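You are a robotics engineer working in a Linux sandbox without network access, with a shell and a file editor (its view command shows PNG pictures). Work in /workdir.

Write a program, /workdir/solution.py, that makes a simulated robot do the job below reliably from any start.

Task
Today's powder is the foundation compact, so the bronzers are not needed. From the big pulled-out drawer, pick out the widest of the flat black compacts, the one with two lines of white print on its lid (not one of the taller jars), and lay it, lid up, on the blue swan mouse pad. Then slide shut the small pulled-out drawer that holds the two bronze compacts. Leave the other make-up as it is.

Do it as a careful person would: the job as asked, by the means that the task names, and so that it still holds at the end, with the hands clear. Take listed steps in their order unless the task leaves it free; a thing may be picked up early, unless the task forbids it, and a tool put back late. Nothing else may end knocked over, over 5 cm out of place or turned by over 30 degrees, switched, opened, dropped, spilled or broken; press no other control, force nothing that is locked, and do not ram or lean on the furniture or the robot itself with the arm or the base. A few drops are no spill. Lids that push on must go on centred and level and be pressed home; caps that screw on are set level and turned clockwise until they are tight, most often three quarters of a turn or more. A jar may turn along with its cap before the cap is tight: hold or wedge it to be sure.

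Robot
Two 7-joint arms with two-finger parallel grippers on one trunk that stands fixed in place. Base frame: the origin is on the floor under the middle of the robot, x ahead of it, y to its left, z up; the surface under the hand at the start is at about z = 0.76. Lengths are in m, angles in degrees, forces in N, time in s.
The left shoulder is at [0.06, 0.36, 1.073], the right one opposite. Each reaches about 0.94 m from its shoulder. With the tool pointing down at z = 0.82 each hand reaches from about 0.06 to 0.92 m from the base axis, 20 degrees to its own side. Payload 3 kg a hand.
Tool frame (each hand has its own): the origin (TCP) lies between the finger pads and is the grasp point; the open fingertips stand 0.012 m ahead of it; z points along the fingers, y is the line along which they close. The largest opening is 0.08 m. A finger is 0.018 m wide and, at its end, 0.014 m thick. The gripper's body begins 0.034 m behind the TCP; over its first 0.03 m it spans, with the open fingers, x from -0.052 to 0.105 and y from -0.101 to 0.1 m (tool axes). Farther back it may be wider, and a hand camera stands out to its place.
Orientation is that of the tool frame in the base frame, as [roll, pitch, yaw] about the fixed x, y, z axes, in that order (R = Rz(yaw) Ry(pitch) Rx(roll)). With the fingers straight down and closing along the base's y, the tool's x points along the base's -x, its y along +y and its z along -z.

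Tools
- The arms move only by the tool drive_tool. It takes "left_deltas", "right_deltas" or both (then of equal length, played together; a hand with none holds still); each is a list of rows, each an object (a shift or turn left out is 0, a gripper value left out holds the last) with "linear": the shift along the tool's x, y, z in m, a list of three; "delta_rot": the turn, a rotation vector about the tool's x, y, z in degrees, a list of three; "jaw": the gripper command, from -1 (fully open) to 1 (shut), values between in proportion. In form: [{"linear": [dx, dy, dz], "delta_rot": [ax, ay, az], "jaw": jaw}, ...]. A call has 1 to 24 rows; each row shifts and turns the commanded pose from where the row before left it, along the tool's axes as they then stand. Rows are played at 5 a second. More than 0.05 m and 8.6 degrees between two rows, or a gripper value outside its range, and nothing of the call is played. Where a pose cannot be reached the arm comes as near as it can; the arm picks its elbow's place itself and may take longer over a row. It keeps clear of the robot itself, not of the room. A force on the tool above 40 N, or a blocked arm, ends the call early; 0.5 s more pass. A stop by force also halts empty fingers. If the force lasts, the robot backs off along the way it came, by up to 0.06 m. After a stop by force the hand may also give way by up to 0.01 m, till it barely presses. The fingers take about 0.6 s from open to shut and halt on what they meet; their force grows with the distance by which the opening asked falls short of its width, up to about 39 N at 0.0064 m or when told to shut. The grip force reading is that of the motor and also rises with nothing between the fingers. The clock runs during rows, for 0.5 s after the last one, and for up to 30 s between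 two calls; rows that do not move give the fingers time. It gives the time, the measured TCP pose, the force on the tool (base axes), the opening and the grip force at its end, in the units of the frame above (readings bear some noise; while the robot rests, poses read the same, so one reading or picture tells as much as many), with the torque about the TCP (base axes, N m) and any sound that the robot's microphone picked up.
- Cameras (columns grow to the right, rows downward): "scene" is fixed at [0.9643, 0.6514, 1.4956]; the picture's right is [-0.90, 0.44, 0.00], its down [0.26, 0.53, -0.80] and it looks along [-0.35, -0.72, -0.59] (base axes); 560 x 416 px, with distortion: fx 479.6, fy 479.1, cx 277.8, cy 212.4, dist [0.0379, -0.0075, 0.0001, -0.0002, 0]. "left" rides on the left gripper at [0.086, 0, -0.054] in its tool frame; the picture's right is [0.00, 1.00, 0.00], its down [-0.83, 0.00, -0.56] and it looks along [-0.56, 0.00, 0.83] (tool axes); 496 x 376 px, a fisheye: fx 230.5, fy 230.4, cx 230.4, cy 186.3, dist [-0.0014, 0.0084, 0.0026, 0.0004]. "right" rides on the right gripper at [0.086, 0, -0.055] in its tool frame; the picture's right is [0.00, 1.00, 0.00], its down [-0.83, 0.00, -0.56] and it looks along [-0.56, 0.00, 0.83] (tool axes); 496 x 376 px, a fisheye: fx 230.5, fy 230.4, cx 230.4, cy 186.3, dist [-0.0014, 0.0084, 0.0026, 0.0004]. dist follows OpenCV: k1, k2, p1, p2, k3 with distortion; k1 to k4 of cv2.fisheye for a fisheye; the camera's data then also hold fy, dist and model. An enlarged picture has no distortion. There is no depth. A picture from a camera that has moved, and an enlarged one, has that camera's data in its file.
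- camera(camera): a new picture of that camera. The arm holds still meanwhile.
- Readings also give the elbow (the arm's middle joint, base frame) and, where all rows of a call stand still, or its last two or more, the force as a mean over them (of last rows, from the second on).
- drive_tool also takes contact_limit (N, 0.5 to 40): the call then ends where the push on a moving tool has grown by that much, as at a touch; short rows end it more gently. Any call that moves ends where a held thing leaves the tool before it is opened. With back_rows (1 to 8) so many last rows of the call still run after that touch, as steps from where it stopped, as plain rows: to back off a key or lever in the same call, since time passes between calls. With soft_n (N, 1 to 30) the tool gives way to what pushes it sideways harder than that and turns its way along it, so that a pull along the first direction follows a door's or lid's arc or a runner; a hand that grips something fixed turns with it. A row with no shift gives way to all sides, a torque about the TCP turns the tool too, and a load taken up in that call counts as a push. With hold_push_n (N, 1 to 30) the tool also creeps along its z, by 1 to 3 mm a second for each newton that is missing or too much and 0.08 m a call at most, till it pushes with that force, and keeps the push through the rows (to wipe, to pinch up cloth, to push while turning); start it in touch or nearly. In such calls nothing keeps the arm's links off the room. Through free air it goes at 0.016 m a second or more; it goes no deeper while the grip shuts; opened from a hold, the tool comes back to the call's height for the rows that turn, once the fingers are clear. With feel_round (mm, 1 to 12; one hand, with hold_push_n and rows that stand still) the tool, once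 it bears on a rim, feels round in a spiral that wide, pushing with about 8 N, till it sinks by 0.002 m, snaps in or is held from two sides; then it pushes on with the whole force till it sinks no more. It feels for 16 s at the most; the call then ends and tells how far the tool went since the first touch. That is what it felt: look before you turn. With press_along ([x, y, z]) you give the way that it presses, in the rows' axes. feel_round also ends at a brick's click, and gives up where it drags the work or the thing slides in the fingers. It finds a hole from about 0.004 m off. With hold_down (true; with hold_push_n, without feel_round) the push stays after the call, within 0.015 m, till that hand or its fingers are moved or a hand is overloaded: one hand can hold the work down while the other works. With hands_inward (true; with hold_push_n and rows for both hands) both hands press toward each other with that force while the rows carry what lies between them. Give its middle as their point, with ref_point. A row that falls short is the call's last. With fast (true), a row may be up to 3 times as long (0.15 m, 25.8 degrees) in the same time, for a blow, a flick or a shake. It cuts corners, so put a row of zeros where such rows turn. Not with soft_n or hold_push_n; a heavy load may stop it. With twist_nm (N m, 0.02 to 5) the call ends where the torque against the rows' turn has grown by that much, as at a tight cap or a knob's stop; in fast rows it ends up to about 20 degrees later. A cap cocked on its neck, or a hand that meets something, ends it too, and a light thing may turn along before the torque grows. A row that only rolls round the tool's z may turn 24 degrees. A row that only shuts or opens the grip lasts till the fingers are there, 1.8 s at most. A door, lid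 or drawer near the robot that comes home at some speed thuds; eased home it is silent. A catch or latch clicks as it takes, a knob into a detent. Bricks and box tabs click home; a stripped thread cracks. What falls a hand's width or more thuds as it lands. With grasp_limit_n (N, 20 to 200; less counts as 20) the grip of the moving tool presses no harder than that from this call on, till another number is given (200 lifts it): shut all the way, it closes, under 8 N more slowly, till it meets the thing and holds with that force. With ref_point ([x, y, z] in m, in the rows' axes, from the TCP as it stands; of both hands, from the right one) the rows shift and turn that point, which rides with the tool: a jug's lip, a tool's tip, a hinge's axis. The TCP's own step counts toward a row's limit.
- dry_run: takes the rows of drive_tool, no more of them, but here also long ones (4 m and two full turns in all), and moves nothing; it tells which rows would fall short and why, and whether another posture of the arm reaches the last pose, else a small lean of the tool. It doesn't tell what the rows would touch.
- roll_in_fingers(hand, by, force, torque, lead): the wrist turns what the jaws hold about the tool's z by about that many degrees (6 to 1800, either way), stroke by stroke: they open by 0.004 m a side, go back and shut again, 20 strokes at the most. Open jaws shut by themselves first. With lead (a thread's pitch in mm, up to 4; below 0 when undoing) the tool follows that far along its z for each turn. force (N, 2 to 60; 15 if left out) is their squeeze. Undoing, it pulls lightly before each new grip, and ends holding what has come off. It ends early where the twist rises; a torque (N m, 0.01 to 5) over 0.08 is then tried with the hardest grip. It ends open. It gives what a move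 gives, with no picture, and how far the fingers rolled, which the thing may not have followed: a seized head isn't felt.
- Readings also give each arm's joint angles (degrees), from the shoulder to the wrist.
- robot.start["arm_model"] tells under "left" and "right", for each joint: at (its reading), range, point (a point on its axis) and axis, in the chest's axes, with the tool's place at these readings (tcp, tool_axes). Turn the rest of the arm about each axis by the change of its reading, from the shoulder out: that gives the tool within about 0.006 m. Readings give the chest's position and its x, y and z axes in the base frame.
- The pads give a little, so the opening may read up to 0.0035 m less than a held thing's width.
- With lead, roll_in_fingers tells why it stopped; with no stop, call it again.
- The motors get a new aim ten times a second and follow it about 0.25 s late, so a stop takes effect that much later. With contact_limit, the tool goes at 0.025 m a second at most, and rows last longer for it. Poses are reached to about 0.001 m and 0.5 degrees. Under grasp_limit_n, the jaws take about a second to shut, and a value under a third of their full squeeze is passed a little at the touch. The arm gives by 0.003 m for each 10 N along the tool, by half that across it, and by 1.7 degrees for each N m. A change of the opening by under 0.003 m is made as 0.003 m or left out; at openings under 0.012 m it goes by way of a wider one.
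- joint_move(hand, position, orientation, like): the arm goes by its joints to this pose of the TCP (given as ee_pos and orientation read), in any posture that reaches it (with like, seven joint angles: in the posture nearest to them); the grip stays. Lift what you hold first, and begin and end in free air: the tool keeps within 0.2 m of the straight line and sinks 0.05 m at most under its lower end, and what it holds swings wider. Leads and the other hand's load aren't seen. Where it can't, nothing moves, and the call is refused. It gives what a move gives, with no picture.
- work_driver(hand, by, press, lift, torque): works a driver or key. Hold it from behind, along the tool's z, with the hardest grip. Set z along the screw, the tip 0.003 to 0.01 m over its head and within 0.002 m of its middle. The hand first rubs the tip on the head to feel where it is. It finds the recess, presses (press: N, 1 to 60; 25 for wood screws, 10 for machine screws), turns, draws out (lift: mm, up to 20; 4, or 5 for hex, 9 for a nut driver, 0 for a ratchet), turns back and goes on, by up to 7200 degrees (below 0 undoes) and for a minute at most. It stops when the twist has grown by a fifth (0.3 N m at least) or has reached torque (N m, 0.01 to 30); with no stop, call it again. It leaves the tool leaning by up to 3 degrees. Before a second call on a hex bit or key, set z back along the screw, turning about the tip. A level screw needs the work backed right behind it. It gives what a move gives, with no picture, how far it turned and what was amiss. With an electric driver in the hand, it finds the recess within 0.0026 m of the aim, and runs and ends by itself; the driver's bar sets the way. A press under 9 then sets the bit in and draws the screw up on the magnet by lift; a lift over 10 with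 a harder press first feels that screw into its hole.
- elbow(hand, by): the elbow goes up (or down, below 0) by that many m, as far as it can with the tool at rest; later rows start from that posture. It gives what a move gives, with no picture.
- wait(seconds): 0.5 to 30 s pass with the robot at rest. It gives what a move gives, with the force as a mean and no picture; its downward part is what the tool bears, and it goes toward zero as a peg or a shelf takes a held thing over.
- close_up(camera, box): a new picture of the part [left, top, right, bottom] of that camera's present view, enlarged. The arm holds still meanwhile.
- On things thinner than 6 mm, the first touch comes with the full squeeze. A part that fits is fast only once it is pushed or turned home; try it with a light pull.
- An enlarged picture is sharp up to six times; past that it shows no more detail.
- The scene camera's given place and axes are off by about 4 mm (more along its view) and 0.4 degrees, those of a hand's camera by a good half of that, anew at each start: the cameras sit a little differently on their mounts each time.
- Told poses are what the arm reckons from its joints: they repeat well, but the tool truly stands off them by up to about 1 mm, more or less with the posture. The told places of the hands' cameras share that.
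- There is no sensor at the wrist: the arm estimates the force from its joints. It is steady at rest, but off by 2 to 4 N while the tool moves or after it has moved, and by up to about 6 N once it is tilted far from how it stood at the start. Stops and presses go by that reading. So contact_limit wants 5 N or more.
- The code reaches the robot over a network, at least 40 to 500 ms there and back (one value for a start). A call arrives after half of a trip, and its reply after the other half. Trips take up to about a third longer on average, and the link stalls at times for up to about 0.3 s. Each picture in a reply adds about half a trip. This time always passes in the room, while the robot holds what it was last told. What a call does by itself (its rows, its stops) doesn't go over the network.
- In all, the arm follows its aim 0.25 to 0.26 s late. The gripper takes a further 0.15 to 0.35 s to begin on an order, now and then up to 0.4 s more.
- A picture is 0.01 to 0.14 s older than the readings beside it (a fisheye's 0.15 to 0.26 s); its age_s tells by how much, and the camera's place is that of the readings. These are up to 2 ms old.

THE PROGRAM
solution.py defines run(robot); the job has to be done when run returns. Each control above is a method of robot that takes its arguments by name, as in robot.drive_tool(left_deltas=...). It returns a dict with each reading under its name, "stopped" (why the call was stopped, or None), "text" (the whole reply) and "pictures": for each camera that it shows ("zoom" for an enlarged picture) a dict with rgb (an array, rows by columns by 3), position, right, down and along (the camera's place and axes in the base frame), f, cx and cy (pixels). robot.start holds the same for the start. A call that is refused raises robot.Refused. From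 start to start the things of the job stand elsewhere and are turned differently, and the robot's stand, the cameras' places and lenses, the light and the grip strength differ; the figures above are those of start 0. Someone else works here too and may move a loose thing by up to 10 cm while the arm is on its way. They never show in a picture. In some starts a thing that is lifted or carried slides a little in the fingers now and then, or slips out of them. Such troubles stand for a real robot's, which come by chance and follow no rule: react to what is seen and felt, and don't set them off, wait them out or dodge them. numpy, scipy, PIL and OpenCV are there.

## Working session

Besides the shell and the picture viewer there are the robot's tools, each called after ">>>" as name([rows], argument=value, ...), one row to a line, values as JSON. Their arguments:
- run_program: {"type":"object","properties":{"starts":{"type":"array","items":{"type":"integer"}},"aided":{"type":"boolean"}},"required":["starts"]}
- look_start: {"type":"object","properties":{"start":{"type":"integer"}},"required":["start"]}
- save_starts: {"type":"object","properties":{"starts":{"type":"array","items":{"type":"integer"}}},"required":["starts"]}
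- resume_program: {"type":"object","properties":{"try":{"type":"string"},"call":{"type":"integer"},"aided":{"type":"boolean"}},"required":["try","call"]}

Start 0 reads:
time: 0.0
left_ee_pos: [0.6018, 0.2619, 1.2528]
left_orientation: [180.0, 0.0, 180.0]
left_wrist_force: [0.0, 0.0, 0.0]
left_moment: [0.0, 0.0, 0.0]
left_opening: 0.0799
left_grip_force: 0.2
left_joint angles: [3.8, -1.2, 6.3, 93.2, 0.1, 88.0, 10.2]
left_elbow: [0.1351, 0.346, 1.391]
right_ee_pos: [0.6275, -0.2907, 1.1789]
right_orientation: [-180.0, 0.0, 179.9]
right_wrist_force: [0.0, 0.0, 0.0]
right_moment: [0.0, 0.0, 0.0]
right_opening: 0.0799
right_grip_force: 0.0
right_joint angles: [4.6, 1.6, 2.4, 100.6, -0.1, 77.8, 7.1]
right_elbow: [0.15, -0.3488, 1.387]
chest position: [0.0001, -0.0002, 1.0731]
chest axes: [[1.0, -0.0002, 0.0], [0.0002, 1.0, 0.0], [0.0, 0.0, 1.0]]
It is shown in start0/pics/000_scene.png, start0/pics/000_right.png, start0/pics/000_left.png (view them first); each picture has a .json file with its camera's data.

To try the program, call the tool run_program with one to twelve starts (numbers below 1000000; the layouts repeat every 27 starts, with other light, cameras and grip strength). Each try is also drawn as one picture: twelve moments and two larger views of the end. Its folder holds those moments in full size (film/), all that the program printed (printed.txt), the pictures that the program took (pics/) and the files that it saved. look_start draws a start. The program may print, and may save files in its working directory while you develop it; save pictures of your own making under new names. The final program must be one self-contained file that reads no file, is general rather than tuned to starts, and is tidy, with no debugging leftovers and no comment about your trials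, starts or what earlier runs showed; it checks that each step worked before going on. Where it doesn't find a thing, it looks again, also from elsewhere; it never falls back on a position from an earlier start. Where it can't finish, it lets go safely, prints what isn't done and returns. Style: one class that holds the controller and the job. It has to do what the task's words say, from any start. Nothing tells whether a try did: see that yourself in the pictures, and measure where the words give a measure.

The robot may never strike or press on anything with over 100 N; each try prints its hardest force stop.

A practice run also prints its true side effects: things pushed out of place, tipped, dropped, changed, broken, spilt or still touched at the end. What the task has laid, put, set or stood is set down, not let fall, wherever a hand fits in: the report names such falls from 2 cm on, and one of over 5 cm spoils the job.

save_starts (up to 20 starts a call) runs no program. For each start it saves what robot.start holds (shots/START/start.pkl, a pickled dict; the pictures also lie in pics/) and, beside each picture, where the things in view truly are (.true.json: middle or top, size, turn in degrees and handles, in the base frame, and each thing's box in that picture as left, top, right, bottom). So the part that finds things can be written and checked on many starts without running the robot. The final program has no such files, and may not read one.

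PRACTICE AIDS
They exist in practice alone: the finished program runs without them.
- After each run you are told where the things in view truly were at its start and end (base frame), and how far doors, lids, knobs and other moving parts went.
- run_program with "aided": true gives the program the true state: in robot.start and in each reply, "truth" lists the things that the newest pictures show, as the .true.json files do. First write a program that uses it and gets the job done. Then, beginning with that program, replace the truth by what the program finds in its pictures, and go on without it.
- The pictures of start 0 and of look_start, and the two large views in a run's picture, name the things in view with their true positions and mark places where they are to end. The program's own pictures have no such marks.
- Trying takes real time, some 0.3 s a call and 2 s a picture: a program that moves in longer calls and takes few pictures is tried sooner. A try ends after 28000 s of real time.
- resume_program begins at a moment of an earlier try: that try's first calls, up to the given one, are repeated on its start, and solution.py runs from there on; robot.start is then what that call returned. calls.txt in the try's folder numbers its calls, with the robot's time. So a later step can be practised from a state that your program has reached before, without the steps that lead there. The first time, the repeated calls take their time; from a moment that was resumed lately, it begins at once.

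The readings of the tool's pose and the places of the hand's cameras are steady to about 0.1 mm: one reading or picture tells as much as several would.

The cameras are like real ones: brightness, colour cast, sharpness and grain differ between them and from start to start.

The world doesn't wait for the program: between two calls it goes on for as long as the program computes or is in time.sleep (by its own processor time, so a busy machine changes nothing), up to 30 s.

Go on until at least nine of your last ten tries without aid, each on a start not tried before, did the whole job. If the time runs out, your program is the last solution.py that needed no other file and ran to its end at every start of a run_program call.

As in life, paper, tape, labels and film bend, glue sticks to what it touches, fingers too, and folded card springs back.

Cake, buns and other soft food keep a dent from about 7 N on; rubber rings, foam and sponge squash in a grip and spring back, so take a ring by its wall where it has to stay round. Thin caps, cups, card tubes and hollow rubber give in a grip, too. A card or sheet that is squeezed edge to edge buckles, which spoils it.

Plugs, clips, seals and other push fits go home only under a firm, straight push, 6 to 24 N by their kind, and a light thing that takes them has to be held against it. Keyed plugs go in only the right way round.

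```bash
cd /workdir; ls -laR . | head -50; cat start0/pics/*.json; nproc; free -g; python -c "import cv2, scipy, numpy; print(cv2.__version__, scipy.__version__, numpy.__version__)"; python --version
```

```text
.:
total 16
drwxr-xr-x  4 agent agent 4096 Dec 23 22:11 .
drwxr-xr-x 22 root  root  4096 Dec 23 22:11 ..
drwxr-xr-x  2 agent agent 4096 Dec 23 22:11 pics
drwxr-xr-x  3 agent agent 4096 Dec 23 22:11 start0

./pics:
total 8
drwxr-xr-x 2 agent agent 4096 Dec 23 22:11 .
drwxr-xr-x 4 agent agent 4096 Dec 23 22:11 ..

./start0:
total 12
drwxr-xr-x 3 agent agent 4096 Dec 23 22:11 .
drwxr-xr-x 4 agent agent 4096 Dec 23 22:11 ..
drwxr-xr-x 2 agent agent 4096 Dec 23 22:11 pics

./start0/pics:
total 868
drwxr-xr-x 2 agent agent   4096 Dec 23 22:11 .
drwxr-xr-x 3 agent agent   4096 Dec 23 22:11 ..
-rw-r--r-- 1 agent agent    272 Jan  1  1970 000_left.json
-rw-r--r-- 1 agent agent 256638 Jan  1  1970 000_left.png
-rw-r--r-- 1 agent agent    273 Jan  1  1970 000_right.json
-rw-r--r-- 1 agent agent 294103 Jan  1  1970 000_right.png
-rw-r--r-- 1 agent agent    276 Jan  1  1970 000_scene.json
-rw-r--r-- 1 agent agent 313587 Jan  1  1970 000_scene.png
{"position": [0.5163, 0.2623, 1.3078], "right": [-0.0005, 1.0, -0.0001], "down": [0.8268, 0.0005, 0.5624], "along": [0.5624, 0.0002, -0.8268], "f": 230.5, "cx": 230.4, "cy": 186.3, "fy": 230.4, "dist": [-0.0014, 0.0084, 0.0026, 0.0004], "model": "fisheye", "age_s": 0.201}{"position": [0.5416, -0.2906, 1.2344], "right": [0.0014, 1.0, -0.0003], "down": [0.8274, -0.0009, 0.5616], "along": [0.5616, -0.0011, -0.8274], "f": 230.5, "cx": 230.4, "cy": 186.3, "fy": 230.4, "dist": [-0.0014, 0.0084, 0.0026, 0.0004], "model": "fisheye", "age_s": 0.21}{"position": [0.9643, 0.6514, 1.4956], "right": [-0.8998, 0.4363, 0.0], "down": [0.259, 0.5341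, -0.8047], "along": [-0.3511, -0.7241, -0.5936], "f": 479.6, "cx": 277.8, "cy": 212.4, "fy": 479.1, "dist": [0.0379, -0.0075, 0.0001, -0.0002, 0], "model": "radial", "age_s": 0.043}2
               total        used        free      shared  buff/cache   available
Mem:               3           0           3           0           0           3
Swap:              0           0           0
4.12.0 1.16.1 2.3.5
Python 3.13.15
```

View /workdir/start0/pics/000_scene.png

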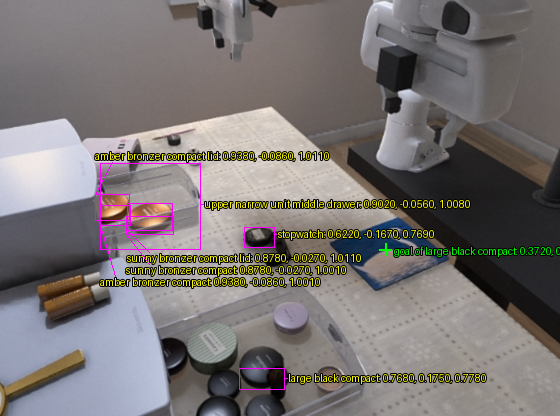

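View /workdir/start0/pics/000_right.png

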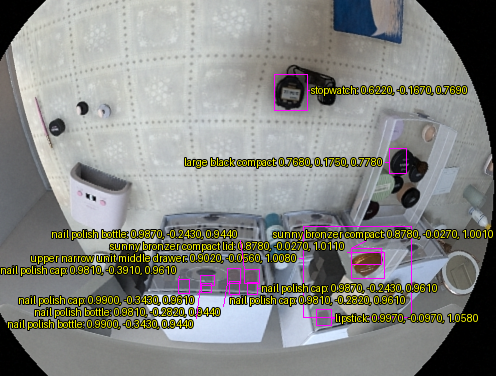

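View /workdir/start0/pics/000_left.png

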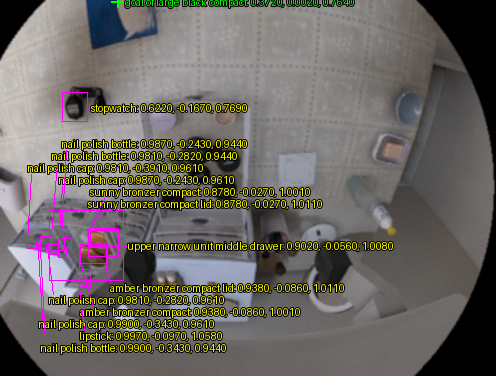

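>>> save_starts(starts=[0,1,2,3,4,5,6,7,8,9,10,11,12,13])

```text
shots/0: start.pkl, pics/000_scene.true.json, pics/000_right.true.json, pics/000_left.true.json
shots/1: start.pkl, pics/000_scene.true.json, pics/000_right.true.json, pics/000_left.true.json
shots/2: start.pkl, pics/000_scene.true.json, pics/000_right.true.json, pics/000_left.true.json
shots/3: start.pkl, pics/000_scene.true.json, pics/000_right.true.json, pics/000_left.true.json
shots/4: start.pkl, pics/000_scene.true.json, pics/000_right.true.json, pics/000_left.true.json
shots/5: start.pkl, pics/000_scene.true.json, pics/000_right.true.json, pics/000_left.true.json
shots/6: start.pkl, pics/000_scene.true.json, pics/000_right.true.json, pics/000_left.true.json
shots/7: start.pkl, pics/000_scene.true.json, pics/000_right.true.json, pics/000_left.true.json
shots/8: start.pkl, pics/000_scene.true.json, pics/000_right.true.json, pics/000_left.true.json
shots/9: start.pkl, pics/000_scene.true.json, pics/000_right.true.json, pics/000_left.true.json
shots/10: start.pkl, pics/000_scene.true.json, pics/000_right.true.json, pics/000_left.true.json
shots/11: start.pkl, pics/000_scene.true.json, pics/000_right.true.json, pics/000_left.true.json
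shots/12: start.pkl, pics/000_scene.true.json, pics/000_right.true.json, pics/000_left.true.json
shots/13: start.pkl, pics/000_scene.true.json, pics/000_right.true.json, pics/000_left.true.json
```

```bash
cd /workdir; ls -R shots/0; for c in scene right left; do echo $c; cat shots/0/pics/000_$c.true.json; echo; done; python -c "
import pickle
d=pickle.load(open('shots/0/start.pkl','rb'))
for k,v in d.items():
    if k=='pictures':
        for c,p in v.items(): print(c,{kk:(vv if kk!='rgb' else vv.shape) for kk,vv in p.items()})
    else: print(k,':',v)
"
```

```text
shots/0:
pics
start.pkl

shots/0/pics:
000_left.json
000_left.png
000_left.true.json
000_right.json
000_right.png
000_right.true.json
000_scene.json
000_scene.png
000_scene.true.json
scene
{"time_s": 0.0, "things": [{"name": "large black compact", "centre": [0.768, 0.175, 0.778], "size": [0.077, 0.077, 0.011], "yaw": -88.0, "tilt": 0, "foot_top_z": [0.772, 0.784], "box": [239, 368, 284, 389]}, {"name": "swan mouse pad", "top": [0.372, 0.002, 0.764], "size": [0.18, 0.15], "yaw": -178.0}, {"name": "upper narrow unit middle drawer", "centre": [0.902, -0.056, 1.008], "handles": [[0.788, -0.051, 1.015]], "moves": "slides", "axis": [-1.0, 0.04, 0.0], "now": 0.15, "shut_open": [0.0, 0.176], "box": [100, 163, 200, 249]}, {"name": "sunny bronzer compact lid", "centre": [0.878, -0.027, 1.011], "handles": [[0.842, -0.035, 1.009]], "moves": "turns", "axis": [-0.21, 0.98, 0.0], "pivot": [0.913, -0.02, 1.007], "now": -0.0, "shut_open": [0.0, 115.0], "box": [127, 203, 172, 230]}, {"name": "sunny bronzer compact", "centre": [0.878, -0.027, 1.001], "size": [0.073, 0.073, 0.011], "yaw": -78.0, "tilt": 0, "foot_top_z": [0.996, 1.007], "box": [126, 216, 173, 234]}, {"name": "amber bronzer compact lid", "centre": [0.938, -0.086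, 1.011], "handles": [[0.902, -0.093, 1.009]], "moves": "turns", "axis": [-0.21, 0.98, 0.0], "pivot": [0.972, -0.078, 1.007], "now": -0.0, "shut_open": [0.0, 115.0], "box": [95, 194, 129, 220]}, {"name": "nail polish cap", "centre": [0.981, -0.282, 0.961], "size": [0.02, 0.018, 0.058], "yaw": -73.0, "tilt": 0, "foot_top_z": [0.931, 0.99]}, {"name": "amber bronzer compact", "centre": [0.938, -0.086, 1.001], "size": [0.073, 0.073, 0.011], "yaw": -78.0, "tilt": 0, "foot_top_z": [0.996, 1.007], "box": [100, 205, 130, 225]}, {"name": "nail polish cap", "centre": [0.987, -0.243, 0.961], "size": [0.02, 0.018, 0.058], "yaw": -67.0, "tilt": 0, "foot_top_z": [0.931, 0.99]}, {"name": "nail polish cap", "centre": [0.99, -0.343, 0.961], "size": [0.02, 0.018, 0.058], "yaw": -101.0, "tilt": 0, "foot_top_z": [0.931, 0.99]}, {"name": "nail polish cap", "centre": [0.981, -0.391, 0.961], "size": [0.02, 0.018, 0.058], "yaw": -65.0, "tilt": 0, "foot_top_z": [0.931, 0.99]}, {"name": "lipstick", "centre": [0.997, -0.097, 1.058], "size": [0.021, 0.021, 0.066], "yaw": -75.0, "tilt": 90, "foot_top_z": [1.048, 1.069]}, {"name": "nail polish bottle", "centre": [0.981, -0.282, 0.944], "size": [0.029, 0.029, 0.043], "yaw": -73.0, "tilt": 0, "foot_top_z": [0.923, 0.966]}, {"name": "stopwatch", "centre": [0.622, -0.167, 0.769], "size": [0.06, 0.07, 0.018], "yaw": -94.0, "tilt": 0, "foot_top_z": [0.76, 0.778], "box": [244, 227, 274, 247]}, {"name": "nail polish bottle", "centre": [0.987, -0.243, 0.944], "size": [0.029, 0.029, 0.043], "yaw": -67.0, "tilt": 0, "foot_top_z": [0.923, 0.966]}, {"name": "nail polish bottle", "centre": [0.99, -0.343, 0.944], "size": [0.029, 0.029, 0.043], "yaw": -101.0, "tilt": 0, "foot_top_z": [0.923, 0.966]}]}
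right
{"time_s": 0.0, "things": [{"name": "large black compact", "centre": [0.768, 0.175, 0.778], "size": [0.077, 0.077, 0.011], "yaw": -88.0, "tilt": 0, "foot_top_z": [0.772, 0.784], "box": [389, 148, 406, 173]}, {"name": "swan mouse pad", "top": [0.372, 0.002, 0.764], "size": [0.18, 0.15], "yaw": -178.0}, {"name": "upper narrow unit middle drawer", "centre": [0.902, -0.056, 1.008], "handles": [[0.788, -0.051, 1.015]], "moves": "slides", "axis": [-1.0, 0.04, 0.0], "now": 0.15, "shut_open": [0.0, 0.176], "box": [303, 226, 411, 317]}, {"name": "sunny bronzer compact lid", "centre": [0.878, -0.027, 1.011], "handles": [[0.842, -0.035, 1.009]], "moves": "turns", "axis": [-0.21, 0.98, 0.0], "pivot": [0.913, -0.02, 1.007], "now": -0.0, "shut_open": [0.0, 115.0], "box": [351, 252, 384, 278]}, {"name": "sunny bronzer compact", "centre": [0.878, -0.027, 1.001], "size": [0.073, 0.073, 0.011], "yaw": -78.0, "tilt": 0, "foot_top_z": [0.996, 1.007], "box": [351, 248, 381, 264]}, {"name": "amber bronzer compact lid", "centre": [0.938, -0.086, 1.011], "handles": [[0.902, -0.093, 1.009]], "moves": "turns", "axis": [-0.21, 0.98, 0.0], "pivot": [0.972, -0.078, 1.007], "now": -0.0, "shut_open": [0.0, 115.0]}, {"name": "nail polish cap", "centre": [0.981, -0.282, 0.961], "size": [0.02, 0.018, 0.058], "yaw": -73.0, "tilt": 0, "foot_top_z": [0.931, 0.99], "box": [229, 281, 239, 294]}, {"name": "amber bronzer compact", "centre": [0.938, -0.086, 1.001], "size": [0.073, 0.073, 0.011], "yaw": -78.0, "tilt": 0, "foot_top_z": [0.996, 1.007]}, {"name": "nail polish cap", "centre": [0.987, -0.243, 0.961], "size": [0.02, 0.018, 0.058], "yaw": -67.0, "tilt": 0, "foot_top_z": [0.931, 0.99], "box": [247, 282, 257, 294]}, {"name": "nail polish cap", "centre": [0.99, -0.343, 0.961], "size": [0.02, 0.018, 0.058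], "yaw": -101.0, "tilt": 0, "foot_top_z": [0.931, 0.99], "box": [201, 283, 211, 292]}, {"name": "nail polish cap", "centre": [0.981, -0.391, 0.961], "size": [0.02, 0.018, 0.058], "yaw": -65.0, "tilt": 0, "foot_top_z": [0.931, 0.99], "box": [178, 279, 189, 293]}, {"name": "lipstick", "centre": [0.997, -0.097, 1.058], "size": [0.021, 0.021, 0.066], "yaw": -75.0, "tilt": 90, "foot_top_z": [1.048, 1.069], "box": [316, 309, 331, 325]}, {"name": "nail polish bottle", "centre": [0.981, -0.282, 0.944], "size": [0.029, 0.029, 0.043], "yaw": -73.0, "tilt": 0, "foot_top_z": [0.923, 0.966], "box": [227, 268, 240, 283]}, {"name": "stopwatch", "centre": [0.622, -0.167, 0.769], "size": [0.06, 0.07, 0.018], "yaw": -94.0, "tilt": 0, "foot_top_z": [0.76, 0.778], "box": [274, 74, 307, 110]}, {"name": "nail polish bottle", "centre": [0.987, -0.243, 0.944], "size": [0.029, 0.029, 0.043], "yaw": -67.0, "tilt": 0, "foot_top_z": [0.923, 0.966], "box": [244, 269, 259, 283]}, {"name": "nail polish bottle", "centre": [0.99, -0.343, 0.944], "size": [0.029, 0.029, 0.043], "yaw": -101.0, "tilt": 0, "foot_top_z": [0.923, 0.966], "box": [200, 275, 214, 285]}]}
left
{"time_s": 0.0, "things": [{"name": "large black compact", "centre": [0.768, 0.175, 0.778], "size": [0.077, 0.077, 0.011], "yaw": -88.0, "tilt": 0, "foot_top_z": [0.772, 0.784]}, {"name": "swan mouse pad", "top": [0.372, 0.002, 0.764], "size": [0.18, 0.15], "yaw": -178.0}, {"name": "upper narrow unit middle drawer", "centre": [0.902, -0.056, 1.008], "handles": [[0.788, -0.051, 1.015]], "moves": "slides", "axis": [-1.0, 0.04, 0.0], "now": 0.15, "shut_open": [0.0, 0.176], "box": [49, 210, 123, 280]}, {"name": "sunny bronzer compact lid", "centre": [0.878, -0.027, 1.011], "handles": [[0.842, -0.035, 1.009]], "moves": "turns", "axis": [-0.21, 0.98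, 0.0], "pivot": [0.913, -0.02, 1.007], "now": -0.0, "shut_open": [0.0, 115.0], "box": [88, 230, 118, 256]}, {"name": "sunny bronzer compact", "centre": [0.878, -0.027, 1.001], "size": [0.073, 0.073, 0.011], "yaw": -78.0, "tilt": 0, "foot_top_z": [0.996, 1.007], "box": [90, 228, 118, 246]}, {"name": "amber bronzer compact lid", "centre": [0.938, -0.086, 1.011], "handles": [[0.902, -0.093, 1.009]], "moves": "turns", "axis": [-0.21, 0.98, 0.0], "pivot": [0.972, -0.078, 1.007], "now": -0.0, "shut_open": [0.0, 115.0], "box": [79, 247, 106, 269]}, {"name": "nail polish cap", "centre": [0.981, -0.282, 0.961], "size": [0.02, 0.018, 0.058], "yaw": -73.0, "tilt": 0, "foot_top_z": [0.931, 0.99], "box": [48, 244, 58, 254]}, {"name": "amber bronzer compact", "centre": [0.938, -0.086, 1.001], "size": [0.073, 0.073, 0.011], "yaw": -78.0, "tilt": 0, "foot_top_z": [0.996, 1.007], "box": [80, 244, 107, 263]}, {"name": "nail polish cap", "centre": [0.987, -0.243, 0.961], "size": [0.02, 0.018, 0.058], "yaw": -67.0, "tilt": 0, "foot_top_z": [0.931, 0.99], "box": [58, 247, 66, 257]}, {"name": "nail polish cap", "centre": [0.99, -0.343, 0.961], "size": [0.02, 0.018, 0.058], "yaw": -101.0, "tilt": 0, "foot_top_z": [0.931, 0.99], "box": [38, 243, 46, 251]}, {"name": "nail polish cap", "centre": [0.981, -0.391, 0.961], "size": [0.02, 0.018, 0.058], "yaw": -65.0, "tilt": 0, "foot_top_z": [0.931, 0.99], "box": [27, 241, 36, 248]}, {"name": "lipstick", "centre": [0.997, -0.097, 1.058], "size": [0.021, 0.021, 0.066], "yaw": -75.0, "tilt": 90, "foot_top_z": [1.048, 1.069], "box": [79, 275, 90, 286]}, {"name": "nail polish bottle", "centre": [0.981, -0.282, 0.944], "size": [0.029, 0.029, 0.043], "yaw": -73.0, "tilt": 0, "foot_top_z": [0.923, 0.966], "box": [51, 235, 64, 250]}, {"name": "stopwatch", "centre":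 [0.622, -0.167, 0.769], "size": [0.06, 0.07, 0.018], "yaw": -94.0, "tilt": 0, "foot_top_z": [0.76, 0.778], "box": [62, 92, 87, 121]}, {"name": "nail polish bottle", "centre": [0.987, -0.243, 0.944], "size": [0.029, 0.029, 0.043], "yaw": -67.0, "tilt": 0, "foot_top_z": [0.923, 0.966], "box": [61, 238, 71, 249]}, {"name": "nail polish bottle", "centre": [0.99, -0.343, 0.944], "size": [0.029, 0.029, 0.043], "yaw": -101.0, "tilt": 0, "foot_top_z": [0.923, 0.966], "box": [40, 236, 51, 249]}]}
stopped : None
text : time: 0.0
left_ee_pos: [0.6018, 0.2619, 1.2528]
left_orientation: [180.0, 0.0, 180.0]
left_wrist_force: [0.0, 0.0, 0.0]
left_moment: [0.0, 0.0, 0.0]
left_opening: 0.0799
left_grip_force: 0.2
left_joint angles: [3.8, -1.2, 6.3, 93.2, 0.1, 88.0, 10.2]
left_elbow: [0.1351, 0.346, 1.391]
right_ee_pos: [0.6275, -0.2907, 1.1789]
right_orientation: [-180.0, 0.0, 179.9]
right_wrist_force: [0.0, 0.0, 0.0]
right_moment: [0.0, 0.0, 0.0]
right_opening: 0.0799
right_grip_force: 0.0
right_joint angles: [4.6, 1.6, 2.4, 100.6, -0.1, 77.8, 7.1]
right_elbow: [0.15, -0.3488, 1.387]
chest position: [0.0001, -0.0002, 1.0731]
chest axes: [[1.0, -0.0002, 0.0], [0.0002, 1.0, 0.0], [0.0, 0.0, 1.0]]
time : 0.0
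left_ee_pos : [0.6018, 0.2619, 1.2528]
left_orientation : [180.0, 0.0, 180.0]
left_wrist_force : [0.0, 0.0, 0.0]
left_moment : [0.0, 0.0, 0.0]
left_opening : 0.0799
left_grip_force : 0.2
left_joint angles : [3.8, -1.2, 6.3, 93.2, 0.1, 88.0, 10.2]
left_elbow : [0.1351, 0.346, 1.391]
right_ee_pos : [0.6275, -0.2907, 1.1789]
right_orientation : [-180.0, 0.0, 179.9]
right_wrist_force : [0.0, 0.0, 0.0]
right_moment : [0.0, 0.0, 0.0]
right_opening : 0.0799
right_grip_force : 0.0
right_joint angles : [4.6, 1.6, 2.4, 100.6, -0.1, 77.8, 7.1]
right_elbow : [0.15, -0.3488, 1.387]
chest position : [0.0001, -0.0002, 1.0731]
chest axes : [[1.0, -0.0002, 0.0], [0.0002, 1.0, 0.0], [0.0, 0.0, 1.0]]
scene {'position': array([0.9643, 0.6514, 1.4956]), 'right': array([-0.8998,  0.4363,  0.    ]), 'down': array([ 0.259 ,  0.5341, -0.8047]), 'along': array([-0.3511, -0.7241, -0.5936]), 'f': 479.6, 'cx': 277.8, 'cy': 212.4, 'fy': 479.1, 'dist': array([ 0.0379, -0.0075,  0.0001, -0.0002,  0.    ]), 'model': 'radial', 'age_s': 0.043, 'rgb': (416, 560, 3)}
right {'position': array([ 0.5416, -0.2906,  1.2344]), 'right': array([ 1.4e-03,  1.0e+00, -3.0e-04]), 'down': array([ 0.8274, -0.0009,  0.5616]), 'along': array([ 0.5616, -0.0011, -0.8274]), 'f': 230.5, 'cx': 230.4, 'cy': 186.3, 'fy': 230.4, 'dist': array([-0.0014,  0.0084,  0.0026,  0.0004]), 'model': 'fisheye', 'age_s': 0.21, 'rgb': (376, 496, 3)}
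left {'position': array([0.5163, 0.2623, 1.3078]), 'right': array([-5.e-04,  1.e+00, -1.e-04]), 'down': array([8.268e-01, 5.000e-04, 5.624e-01]), 'along': array([ 5.624e-01,  2.000e-04, -8.268e-01]), 'f': 230.5, 'cx': 230.4, 'cy': 186.3, 'fy': 230.4, 'dist': array([-0.0014,  0.0084,  0.0026,  0.0004]), 'model': 'fisheye', 'age_s': 0.201, 'rgb': (376, 496, 3)}
arm_model : {'left': {'at': [3.81, -1.21, 6.35, 93.18, 0.12, 88.0, 10.15], 'range': [[-164.0, 164.0], [-99.0, 99.0], [-164.0, 164.0], [6.0, 174.0], [-164.0, 164.0], [-33.0, 179.0], [-209.0, 119.0]], 'point': [[0.06, 0.36, 0.0], [0.06, 0.36, 0.0], [0.0533, 0.3604, 0.3159], [0.1345, 0.3459, 0.3177], [0.515, 0.2776, 0.3869], [0.515, 0.2776, 0.3869], [0.6017, 0.2621, 0.2799]], 'axis': [[0.0, 0.0, -1.0], [0.0664, 0.9978, 0.0], [0.0211, -0.0014, -0.9998], [0.1763, 0.9843, 0.0023], [-0.9838, 0.1761, 0.0345], [0.1762, 0.9844, 0.0002], [-0.0005, -0.0001, 1.0]], 'slides': [False, False, False, False, False, False, False], 'tcp': [0.6018, 0.2621, 0.1799], 'tool_axes': [[-1.0, 0.0, -0.0005], [0.0, 1.0, 0.0001], [0.0005, 0.0001, -1.0]]}, 'right': {'at': [4.58, 1.56, 2.43, 100.65, -0.09, 77.83, 7.14], 'range': [[-164.0, 164.0], [-99.0, 99.0], [-164.0, 164.0], [6.0, 174.0], [-164.0, 164.0], [-33.0, 179.0], [-209.0, 119.0]], 'point': [[0.06, -0.36, 0.0], [0.06, -0.36, 0.0], [0.0686, -0.3593, 0.3159], [0.1504, -0.3492, 0.3136], [0.5402, -0.3013, 0.3131], [0.5402, -0.3013, 0.3131], [0.6275, -0.2906, 0.206]], 'axis': [[0.0, 0.0, 1.0], [-0.0799, 0.9968, 0.0], [0.0271, 0.0022, 0.9996], [-0.1221, 0.9925, 0.0012], [0.97, 0.1196, -0.2114], [-0.1224, 0.9925, -0.0004], [-0.0006, -0.0005, -1.0]], 'slides': [False, False, False, False, False, False, False], 'tcp': [0.6275, -0.2906, 0.106], 'tool_axes': [[-1.0, 0.0019, 0.0006], [0.0019, 1.0, -0.0005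], [-0.0006, -0.0005, -1.0]]}}
```

```bash
cd /workdir; mkdir -p v; cat > mont.py <<'E'
import sys, pickle, numpy as np, cv2
from PIL import Image
def mont(ims, cols, out, scale=1):
    h=max(i.shape[0] for i in ims); w=max(i.shape[1] for i in ims)
    rows=(len(ims)+cols-1)//cols
    M=np.zeros((rows*h,cols*w,3),np.uint8)
    for k,i in enumerate(ims):
        M[k//cols*h:k//cols*h+i.shape[0],k%cols*w:k%cols*w+i.shape[1]]=i
    if scale!=1: M=cv2.resize(M,None,fx=scale,fy=scale,interpolation=cv2.INTER_CUBIC if scale>1 else cv2.INTER_AREA)
    Image.fromarray(M).save(out)
def load(s): return pickle.load(open(f'/workdir/shots/{s}/start.pkl','rb'))
E
python -c "
from mont import *
d=load(0)
mont([d['pictures']['scene']['rgb']],1,'v/a.png',2.5)
mont([d['pictures'][c]['rgb'] for c in ('left','right')],2,'v/b.png',2)
mont([load(s)['pictures']['scene']['rgb'] for s in range(1,13)],3,'v/c.png',1)
import json
for s in range(14):
    d=load(s)
    T={}
    for c in ('scene','left','right'):
        for t in json.load(open(f'shots/{s}/pics/000_{c}.true.json'))['things']: T[t['name']]=t
    print(s,d['left_ee_pos'],d['right_ee_pos'],d['pictures']['scene']['position'],d['chest position'])
    for n,t in T.items():
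        if 'nail' in n or 'lid' in n or 'lipst' in n: continue
        print('   ',{k:v for k,v in t.items() if k not in('box','moves','tilt')})
"
```

```text
0 [0.6018, 0.2619, 1.2528] [0.6275, -0.2907, 1.1789] [0.9643 0.6514 1.4956] [0.0001, -0.0002, 1.0731]
    {'name': 'large black compact', 'centre': [0.768, 0.175, 0.778], 'size': [0.077, 0.077, 0.011], 'yaw': -88.0, 'foot_top_z': [0.772, 0.784]}
    {'name': 'swan mouse pad', 'top': [0.372, 0.002, 0.764], 'size': [0.18, 0.15], 'yaw': -178.0}
    {'name': 'upper narrow unit middle drawer', 'centre': [0.902, -0.056, 1.008], 'handles': [[0.788, -0.051, 1.015]], 'axis': [-1.0, 0.04, 0.0], 'now': 0.15, 'shut_open': [0.0, 0.176]}
    {'name': 'sunny bronzer compact', 'centre': [0.878, -0.027, 1.001], 'size': [0.073, 0.073, 0.011], 'yaw': -78.0, 'foot_top_z': [0.996, 1.007]}
    {'name': 'amber bronzer compact', 'centre': [0.938, -0.086, 1.001], 'size': [0.073, 0.073, 0.011], 'yaw': -78.0, 'foot_top_z': [0.996, 1.007]}
    {'name': 'stopwatch', 'centre': [0.622, -0.167, 0.769], 'size': [0.06, 0.07, 0.018], 'yaw': -94.0, 'foot_top_z': [0.76, 0.778]}
1 [0.4637, 0.2952, 1.2224] [0.5404, -0.1571, 1.1577] [0.8284 0.7958 1.4636] [-0.0001, -0.0001, 1.0731]
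    {'name': 'large black compact', 'centre': [0.718, 0.225, 0.778], 'size': [0.077, 0.077, 0.011], 'yaw': -88.0, 'foot_top_z': [0.772, 0.784]}
    {'name': 'swan mouse pad', 'top': [0.366, 0.052, 0.764], 'size': [0.18, 0.15], 'yaw': -122.0}
    {'name': 'upper narrow unit middle drawer', 'centre': [0.852, -0.006, 1.008], 'handles': [[0.738, -0.001, 1.015]], 'axis': [-1.0, 0.04, 0.0], 'now': 0.15, 'shut_open': [0.0, 0.176]}
    {'name': 'sunny bronzer compact', 'centre': [0.828, 0.023, 1.001], 'size': [0.073, 0.073, 0.011], 'yaw': -78.0, 'foot_top_z': [0.996, 1.007]}
    {'name': 'stopwatch', 'centre': [0.572, -0.117, 0.769], 'size': [0.06, 0.07, 0.018], 'yaw': -93.0, 'foot_top_z': [0.76, 0.778]}
    {'name': 'stopwatch lanyard', 'centre': [0.533, -0.039, 0.763], 'corners': [[0.545, -0.019, 0.763], [0.54, -0.018, 0.763], [0.527, -0.066, 0.763], [0.527, -0.066, 0.763]], 'top_z': 0.763}
    {'name': 'amber bronzer compact', 'centre': [0.888, -0.035, 1.001], 'size': [0.073, 0.073, 0.011], 'yaw': -78.0, 'foot_top_z': [0.996, 1.007]}
    {'name': 'whistle', 'centre': [0.539, -0.065, 0.769], 'size': [0.052, 0.028, 0.018], 'yaw': -100.0, 'foot_top_z': [0.76, 0.778]}
    {'name': 'knotted lanyard hank', 'centre': [0.568, -0.032, 0.767], 'size': [0.041, 0.054, 0.015], 'yaw': -98.0, 'foot_top_z': [0.76, 0.775]}
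2 [0.6019, 0.288, 1.179] [0.4855, -0.1859, 1.17] [0.1833 0.7765 1.4492] [-0.0, 0.0001, 1.0731]
    {'name': 'large black compact', 'centre': [0.718, 0.225, 0.778], 'size': [0.077, 0.077, 0.011], 'yaw': -88.0, 'foot_top_z': [0.772, 0.784]}
    {'name': 'swan mouse pad', 'top': [0.326, -0.14, 0.764], 'size': [0.18, 0.15], 'yaw': 46.0}
    {'name': 'upper narrow unit middle drawer', 'centre': [0.852, -0.006, 1.008], 'handles': [[0.738, -0.001, 1.015]], 'axis': [-1.0, 0.04, 0.0], 'now': 0.15, 'shut_open': [0.0, 0.176]}
    {'name': 'perfume roller cap', 'centre': [0.937, 0.143, 1.009], 'size': [0.022, 0.022, 0.02], 'yaw': 87.0, 'foot_top_z': [0.998, 1.02]}
    {'name': 'kabuki brush', 'centre': [0.713, 0.277, 0.801], 'size': [0.04, 0.038, 0.057], 'yaw': -90.0, 'foot_top_z': [0.772, 0.83]}
    {'name': 'sunny bronzer compact', 'centre': [0.828, 0.023, 1.001], 'size': [0.073, 0.073, 0.011], 'yaw': -78.0, 'foot_top_z': [0.996, 1.007]}
    {'name': 'little peach compact', 'centre': [0.625, 0.297, 0.776], 'size': [0.051, 0.051, 0.007], 'yaw': -110.0, 'foot_top_z': [0.772, 0.78]}
    {'name': 'stopwatch lanyard', 'centre': [0.529, -0.102, 0.763], 'corners': [[0.541, -0.107, 0.764], [0.528, -0.086, 0.763], [0.522, -0.104, 0.762], [0.525, -0.111, 0.762]], 'top_z': 0.764}
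    {'name': 'stopwatch', 'centre': [0.572, -0.117, 0.769], 'size': [0.06, 0.07, 0.018], 'yaw': -94.0, 'foot_top_z': [0.76, 0.778]}
3 [0.5014, 0.1657, 1.2438] [0.5455, -0.4178, 1.2241] [1.053  0.4191 1.551 ] [-0.0, 0.0, 1.0731]
    {'name': 'large black compact', 'centre': [0.768, 0.025, 0.778], 'size': [0.077, 0.077, 0.011], 'yaw': -88.0, 'foot_top_z': [0.772, 0.784]}
    {'name': 'swan mouse pad', 'top': [0.42, -0.12, 0.764], 'size': [0.18, 0.15], 'yaw': -75.0}
    {'name': 'upper narrow unit middle drawer', 'centre': [0.902, -0.206, 1.008], 'handles': [[0.788, -0.201, 1.015]], 'axis': [-1.0, 0.04, 0.0], 'now': 0.15, 'shut_open': [0.0, 0.176]}
4 [0.5655, 0.0363, 1.2035] [0.5523, -0.4128, 1.2279] [0.4926 0.5024 1.6202] [0.0002, 0.0001, 1.0731]
    {'name': 'large black compact', 'centre': [0.768, 0.025, 0.778], 'size': [0.077, 0.077, 0.011], 'yaw': -88.0, 'foot_top_z': [0.772, 0.784]}
    {'name': 'swan mouse pad', 'top': [0.361, -0.395, 0.764], 'size': [0.18, 0.15], 'yaw': 15.0}
    {'name': 'upper narrow unit middle drawer', 'centre': [0.902, -0.206, 1.008], 'handles': [[0.788, -0.201, 1.015]], 'axis': [-1.0, 0.04, 0.0], 'now': 0.15, 'shut_open': [0.0, 0.176]}
    {'name': 'sunny bronzer compact', 'centre': [0.878, -0.177, 1.001], 'size': [0.073, 0.073, 0.011], 'yaw': -78.0, 'foot_top_z': [0.996, 1.007]}
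    {'name': 'little peach compact', 'centre': [0.675, 0.097, 0.776], 'size': [0.051, 0.051, 0.007], 'yaw': -110.0, 'foot_top_z': [0.772, 0.78]}
    {'name': 'kabuki brush', 'centre': [0.762, 0.077, 0.801], 'size': [0.04, 0.038, 0.057], 'yaw': -90.0, 'foot_top_z': [0.772, 0.83]}
    {'name': 'lilac compact', 'centre': [0.674, -0.051, 0.778], 'size': [0.069, 0.069, 0.011], 'yaw': -50.0, 'foot_top_z': [0.772, 0.784]}
5 [0.4701, 0.1193, 1.237] [0.4848, -0.3155, 1.2306] [0.736  0.9363 1.7294] [0.0, 0.0, 1.073]
    {'name': 'large black compact', 'centre': [0.718, 0.075, 0.778], 'size': [0.077, 0.077, 0.011], 'yaw': -88.0, 'foot_top_z': [0.772, 0.784]}
    {'name': 'swan mouse pad', 'top': [0.311, -0.157, 0.764], 'size': [0.18, 0.15], 'yaw': 106.0}
    {'name': 'upper narrow unit middle drawer', 'centre': [0.852, -0.156, 1.008], 'handles': [[0.738, -0.151, 1.015]], 'axis': [-1.0, 0.04, 0.0], 'now': 0.15, 'shut_open': [0.0, 0.176]}
6 [0.6242, 0.3059, 1.2257] [0.5587, -0.1421, 1.205] [0.6341 0.8449 1.9987] [0.0001, 0.0, 1.073]
    {'name': 'large black compact', 'centre': [0.718, 0.225, 0.778], 'size': [0.077, 0.077, 0.011], 'yaw': -88.0, 'foot_top_z': [0.772, 0.784]}
    {'name': 'swan mouse pad', 'top': [0.404, 0.151, 0.764], 'size': [0.18, 0.15], 'yaw': 59.0}
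    {'name': 'upper narrow unit middle drawer', 'centre': [0.852, -0.006, 1.008], 'handles': [[0.738, -0.001, 1.015]], 'axis': [-1.0, 0.04, 0.0], 'now': 0.15, 'shut_open': [0.0, 0.176]}
    {'name': 'sunny bronzer compact', 'centre': [0.828, 0.023, 1.001], 'size': [0.073, 0.073, 0.011], 'yaw': -78.0, 'foot_top_z': [0.996, 1.007]}
    {'name': 'perfume roller cap', 'centre': [0.937, 0.143, 1.009], 'size': [0.022, 0.022, 0.02], 'yaw': 87.0, 'foot_top_z': [0.998, 1.02]}
    {'name': 'amber bronzer compact', 'centre': [0.888, -0.036, 1.001], 'size': [0.073, 0.073, 0.011], 'yaw': -78.0, 'foot_top_z': [0.996, 1.007]}
    {'name': 'perfume roller', 'centre': [0.965, 0.171, 1.009], 'size': [0.023, 0.023, 0.07], 'yaw': 96.0, 'foot_top_z': [0.997, 1.021]}
    {'name': 'kabuki brush', 'centre': [0.713, 0.277, 0.801], 'size': [0.04, 0.038, 0.057], 'yaw': -90.0, 'foot_top_z': [0.772, 0.83]}
    {'name': 'stopwatch', 'centre': [0.572, -0.117, 0.769], 'size': [0.06, 0.07, 0.018], 'yaw': -94.0, 'foot_top_z': [0.76, 0.778]}
    {'name': 'foundation bottle', 'centre': [0.964, 0.308, 0.935], 'size': [0.034, 0.034, 0.085], 'yaw': -92.0, 'foot_top_z': [0.918, 0.953]}
7 [0.5809, 0.0792, 1.2311] [0.4158, -0.3645, 1.196] [0.9895 0.4198 1.4746] [-0.0, 0.0002, 1.073]
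    {'name': 'large black compact', 'centre': [0.718, 0.025, 0.778], 'size': [0.077, 0.077, 0.011], 'yaw': -88.0, 'foot_top_z': [0.772, 0.784]}
    {'name': 'swan mouse pad', 'centre': [0.372, -0.384, 0.762], 'size': [0.21, 0.177, 0.004], 'yaw': -9.0, 'foot_top_z': [0.76, 0.764]}
    {'name': 'upper narrow unit middle drawer', 'centre': [0.852, -0.206, 1.008], 'handles': [[0.738, -0.201, 1.015]], 'axis': [-1.0, 0.04, 0.0], 'now': 0.15, 'shut_open': [0.0, 0.176]}
    {'name': 'sunny bronzer compact', 'centre': [0.828, -0.177, 1.001], 'size': [0.073, 0.073, 0.011], 'yaw': -78.0, 'foot_top_z': [0.996, 1.007]}
    {'name': 'perfume roller cap', 'centre': [0.937, -0.057, 1.009], 'size': [0.022, 0.022, 0.02], 'yaw': 87.0, 'foot_top_z': [0.998, 1.02]}
    {'name': 'kabuki brush', 'centre': [0.713, 0.077, 0.801], 'size': [0.04, 0.038, 0.057], 'yaw': -90.0, 'foot_top_z': [0.772, 0.83]}
    {'name': 'stopwatch lanyard', 'centre': [0.524, -0.31, 0.762], 'corners': [[0.54, -0.323, 0.764], [0.523, -0.285, 0.763], [0.523, -0.285, 0.763], [0.527, -0.324, 0.762]], 'top_z': 0.764}
8 [0.6566, 0.1833, 1.149] [0.4454, -0.3203, 1.147] [ 0.7271 -0.7251  1.6344] [-0.0002, 0.0001, 1.0729]
    {'name': 'large black compact', 'centre': [0.768, 0.025, 0.778], 'size': [0.077, 0.077, 0.011], 'yaw': -88.0, 'foot_top_z': [0.772, 0.784]}
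    {'name': 'swan mouse pad', 'top': [0.443, -0.082, 0.764], 'size': [0.18, 0.15], 'yaw': 75.0}
    {'name': 'upper narrow unit middle drawer', 'centre': [0.902, -0.206, 1.008], 'handles': [[0.788, -0.201, 1.015]], 'axis': [-1.0, 0.04, 0.0], 'now': 0.15, 'shut_open': [0.0, 0.176]}
    {'name': 'kabuki brush', 'centre': [0.762, 0.077, 0.801], 'size': [0.04, 0.038, 0.057], 'yaw': -90.0, 'foot_top_z': [0.772, 0.83]}
    {'name': 'little peach compact', 'centre': [0.675, 0.097, 0.776], 'size': [0.051, 0.051, 0.007], 'yaw': -110.0, 'foot_top_z': [0.772, 0.78]}
    {'name': 'grey compact', 'centre': [0.798, 0.105, 0.777], 'size': [0.062, 0.062, 0.01], 'yaw': 60.0, 'foot_top_z': [0.772, 0.782]}
    {'name': 'stopwatch lanyard', 'centre': [0.587, -0.243, 0.762], 'corners': [[0.595, -0.224, 0.763], [0.591, -0.224, 0.763], [0.581, -0.266, 0.763], [0.581, -0.266, 0.763]], 'top_z': 0.763}
    {'name': 'whistle', 'centre': [0.589, -0.265, 0.769], 'size': [0.052, 0.028, 0.018], 'yaw': -100.0, 'foot_top_z': [0.76, 0.778]}
    {'name': 'perfume roller cap', 'centre': [0.981, -0.032, 1.009], 'size': [0.022, 0.022, 0.02], 'yaw': 96.0, 'foot_top_z': [0.998, 1.02]}
9 [0.6131, 0.1455, 1.2433] [0.4698, -0.3729, 1.186] [0.9453 0.5463 1.4817] [0.0001, -0.0, 1.0729]
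    {'name': 'large black compact', 'centre': [0.718, 0.025, 0.778], 'size': [0.077, 0.077, 0.011], 'yaw': -88.0, 'foot_top_z': [0.772, 0.784]}
    {'name': 'swan mouse pad', 'top': [0.337, -0.218, 0.764], 'size': [0.18, 0.15], 'yaw': -141.0}
    {'name': 'upper narrow unit middle drawer', 'centre': [0.852, -0.206, 1.008], 'handles': [[0.738, -0.201, 1.015]], 'axis': [-1.0, 0.04, 0.0], 'now': 0.15, 'shut_open': [0.0, 0.176]}
    {'name': 'stopwatch lanyard', 'centre': [0.533, -0.239, 0.763], 'corners': [[0.545, -0.219, 0.763], [0.54, -0.218, 0.763], [0.527, -0.266, 0.763], [0.527, -0.266, 0.763]], 'top_z': 0.763}
    {'name': 'perfume roller cap', 'centre': [0.937, -0.057, 1.009], 'size': [0.022, 0.022, 0.02], 'yaw': 87.0, 'foot_top_z': [0.998, 1.02]}
    {'name': 'stopwatch', 'centre': [0.572, -0.317, 0.769], 'size': [0.06, 0.07, 0.018], 'yaw': -94.0, 'foot_top_z': [0.76, 0.778]}
    {'name': 'whistle', 'centre': [0.539, -0.266, 0.769], 'size': [0.052, 0.028, 0.018], 'yaw': -100.0, 'foot_top_z': [0.76, 0.778]}
    {'name': 'sunny bronzer compact', 'centre': [0.828, -0.177, 1.001], 'size': [0.073, 0.073, 0.011], 'yaw': -78.0, 'foot_top_z': [0.996, 1.007]}
10 [0.4532, 0.2591, 1.204] [0.4731, -0.1059, 1.2144] [1.0039 1.0114 1.7195] [0.0001, 0.0, 1.0729]
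    {'name': 'large black compact', 'centre': [0.718, 0.225, 0.778], 'size': [0.077, 0.077, 0.011], 'yaw': -88.0, 'foot_top_z': [0.772, 0.784]}
    {'name': 'swan mouse pad', 'top': [0.34, 0.055, 0.764], 'size': [0.18, 0.15], 'yaw': -173.0}
    {'name': 'upper narrow unit middle drawer', 'centre': [0.852, -0.006, 1.008], 'handles': [[0.738, -0.001, 1.015]], 'axis': [-1.0, 0.04, 0.0], 'now': 0.15, 'shut_open': [0.0, 0.176]}
    {'name': 'sunny bronzer compact', 'centre': [0.828, 0.023, 1.001], 'size': [0.073, 0.073, 0.011], 'yaw': -78.0, 'foot_top_z': [0.996, 1.007]}
11 [0.5323, 0.1064, 1.1791] [0.5718, -0.3906, 1.1706] [0.8627 0.5692 1.5269] [-0.0001, -0.0001, 1.0731]
    {'name': 'large black compact', 'centre': [0.768, 0.075, 0.778], 'size': [0.077, 0.077, 0.011], 'yaw': -88.0, 'foot_top_z': [0.772, 0.784]}
    {'name': 'swan mouse pad', 'top': [0.341, -0.156, 0.764], 'size': [0.18, 0.15], 'yaw': 84.0}
    {'name': 'upper narrow unit middle drawer', 'centre': [0.902, -0.156, 1.008], 'handles': [[0.788, -0.151, 1.015]], 'axis': [-1.0, 0.04, 0.0], 'now': 0.15, 'shut_open': [0.0, 0.176]}
    {'name': 'stopwatch', 'centre': [0.622, -0.267, 0.769], 'size': [0.06, 0.07, 0.018], 'yaw': -93.0, 'foot_top_z': [0.76, 0.778]}
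    {'name': 'stopwatch lanyard', 'centre': [0.574, -0.26, 0.762], 'corners': [[0.59, -0.273, 0.764], [0.573, -0.235, 0.763], [0.573, -0.235, 0.763], [0.577, -0.274, 0.762]], 'top_z': 0.764}
    {'name': 'little peach compact', 'centre': [0.675, 0.147, 0.776], 'size': [0.051, 0.051, 0.007], 'yaw': -110.0, 'foot_top_z': [0.772, 0.78]}
    {'name': 'sunny bronzer compact', 'centre': [0.878, -0.127, 1.001], 'size': [0.073, 0.073, 0.011], 'yaw': -78.0, 'foot_top_z': [0.996, 1.007]}
    {'name': 'lilac compact', 'centre': [0.674, -0.001, 0.778], 'size': [0.069, 0.069, 0.011], 'yaw': -50.0, 'foot_top_z': [0.772, 0.784]}
    {'name': 'whistle', 'centre': [0.589, -0.215, 0.769], 'size': [0.052, 0.028, 0.018], 'yaw': -100.0, 'foot_top_z': [0.76, 0.778]}
    {'name': 'kabuki brush', 'centre': [0.762, 0.127, 0.801], 'size': [0.04, 0.038, 0.057], 'yaw': -90.0, 'foot_top_z': [0.772, 0.83]}
12 [0.4784, 0.0796, 1.2036] [0.543, -0.3192, 1.2385] [0.7293 0.6632 1.4509] [-0.0002, 0.0, 1.0728]
    {'name': 'large black compact', 'centre': [0.718, 0.025, 0.778], 'size': [0.077, 0.077, 0.011], 'yaw': -88.0, 'foot_top_z': [0.772, 0.784]}
    {'name': 'swan mouse pad', 'top': [0.349, -0.006, 0.764], 'size': [0.18, 0.15], 'yaw': -93.0}
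    {'name': 'upper narrow unit middle drawer', 'centre': [0.852, -0.206, 1.008], 'handles': [[0.738, -0.201, 1.015]], 'axis': [-1.0, 0.04, 0.0], 'now': 0.15, 'shut_open': [0.0, 0.176]}
    {'name': 'sunny bronzer compact', 'centre': [0.828, -0.177, 1.001], 'size': [0.073, 0.073, 0.011], 'yaw': -78.0, 'foot_top_z': [0.996, 1.007]}
    {'name': 'amber bronzer compact', 'centre': [0.888, -0.235, 1.001], 'size': [0.073, 0.073, 0.011], 'yaw': -78.0, 'foot_top_z': [0.996, 1.007]}
13 [0.5535, 0.1179, 1.2038] [0.4769, -0.2958, 1.1919] [ 0.0892 -0.7666  1.4636] [0.0001, -0.0, 1.0729]
    {'name': 'large black compact', 'centre': [0.818, 0.025, 0.778], 'size': [0.077, 0.077, 0.011], 'yaw': -88.0, 'foot_top_z': [0.772, 0.784]}
    {'name': 'swan mouse pad', 'top': [0.408, -0.077, 0.764], 'size': [0.18, 0.15], 'yaw': -176.0}
    {'name': 'upper narrow unit middle drawer', 'centre': [0.952, -0.206, 1.008], 'handles': [[0.838, -0.201, 1.015]], 'axis': [-1.0, 0.04, 0.0], 'now': 0.15, 'shut_open': [0.0, 0.176]}
```

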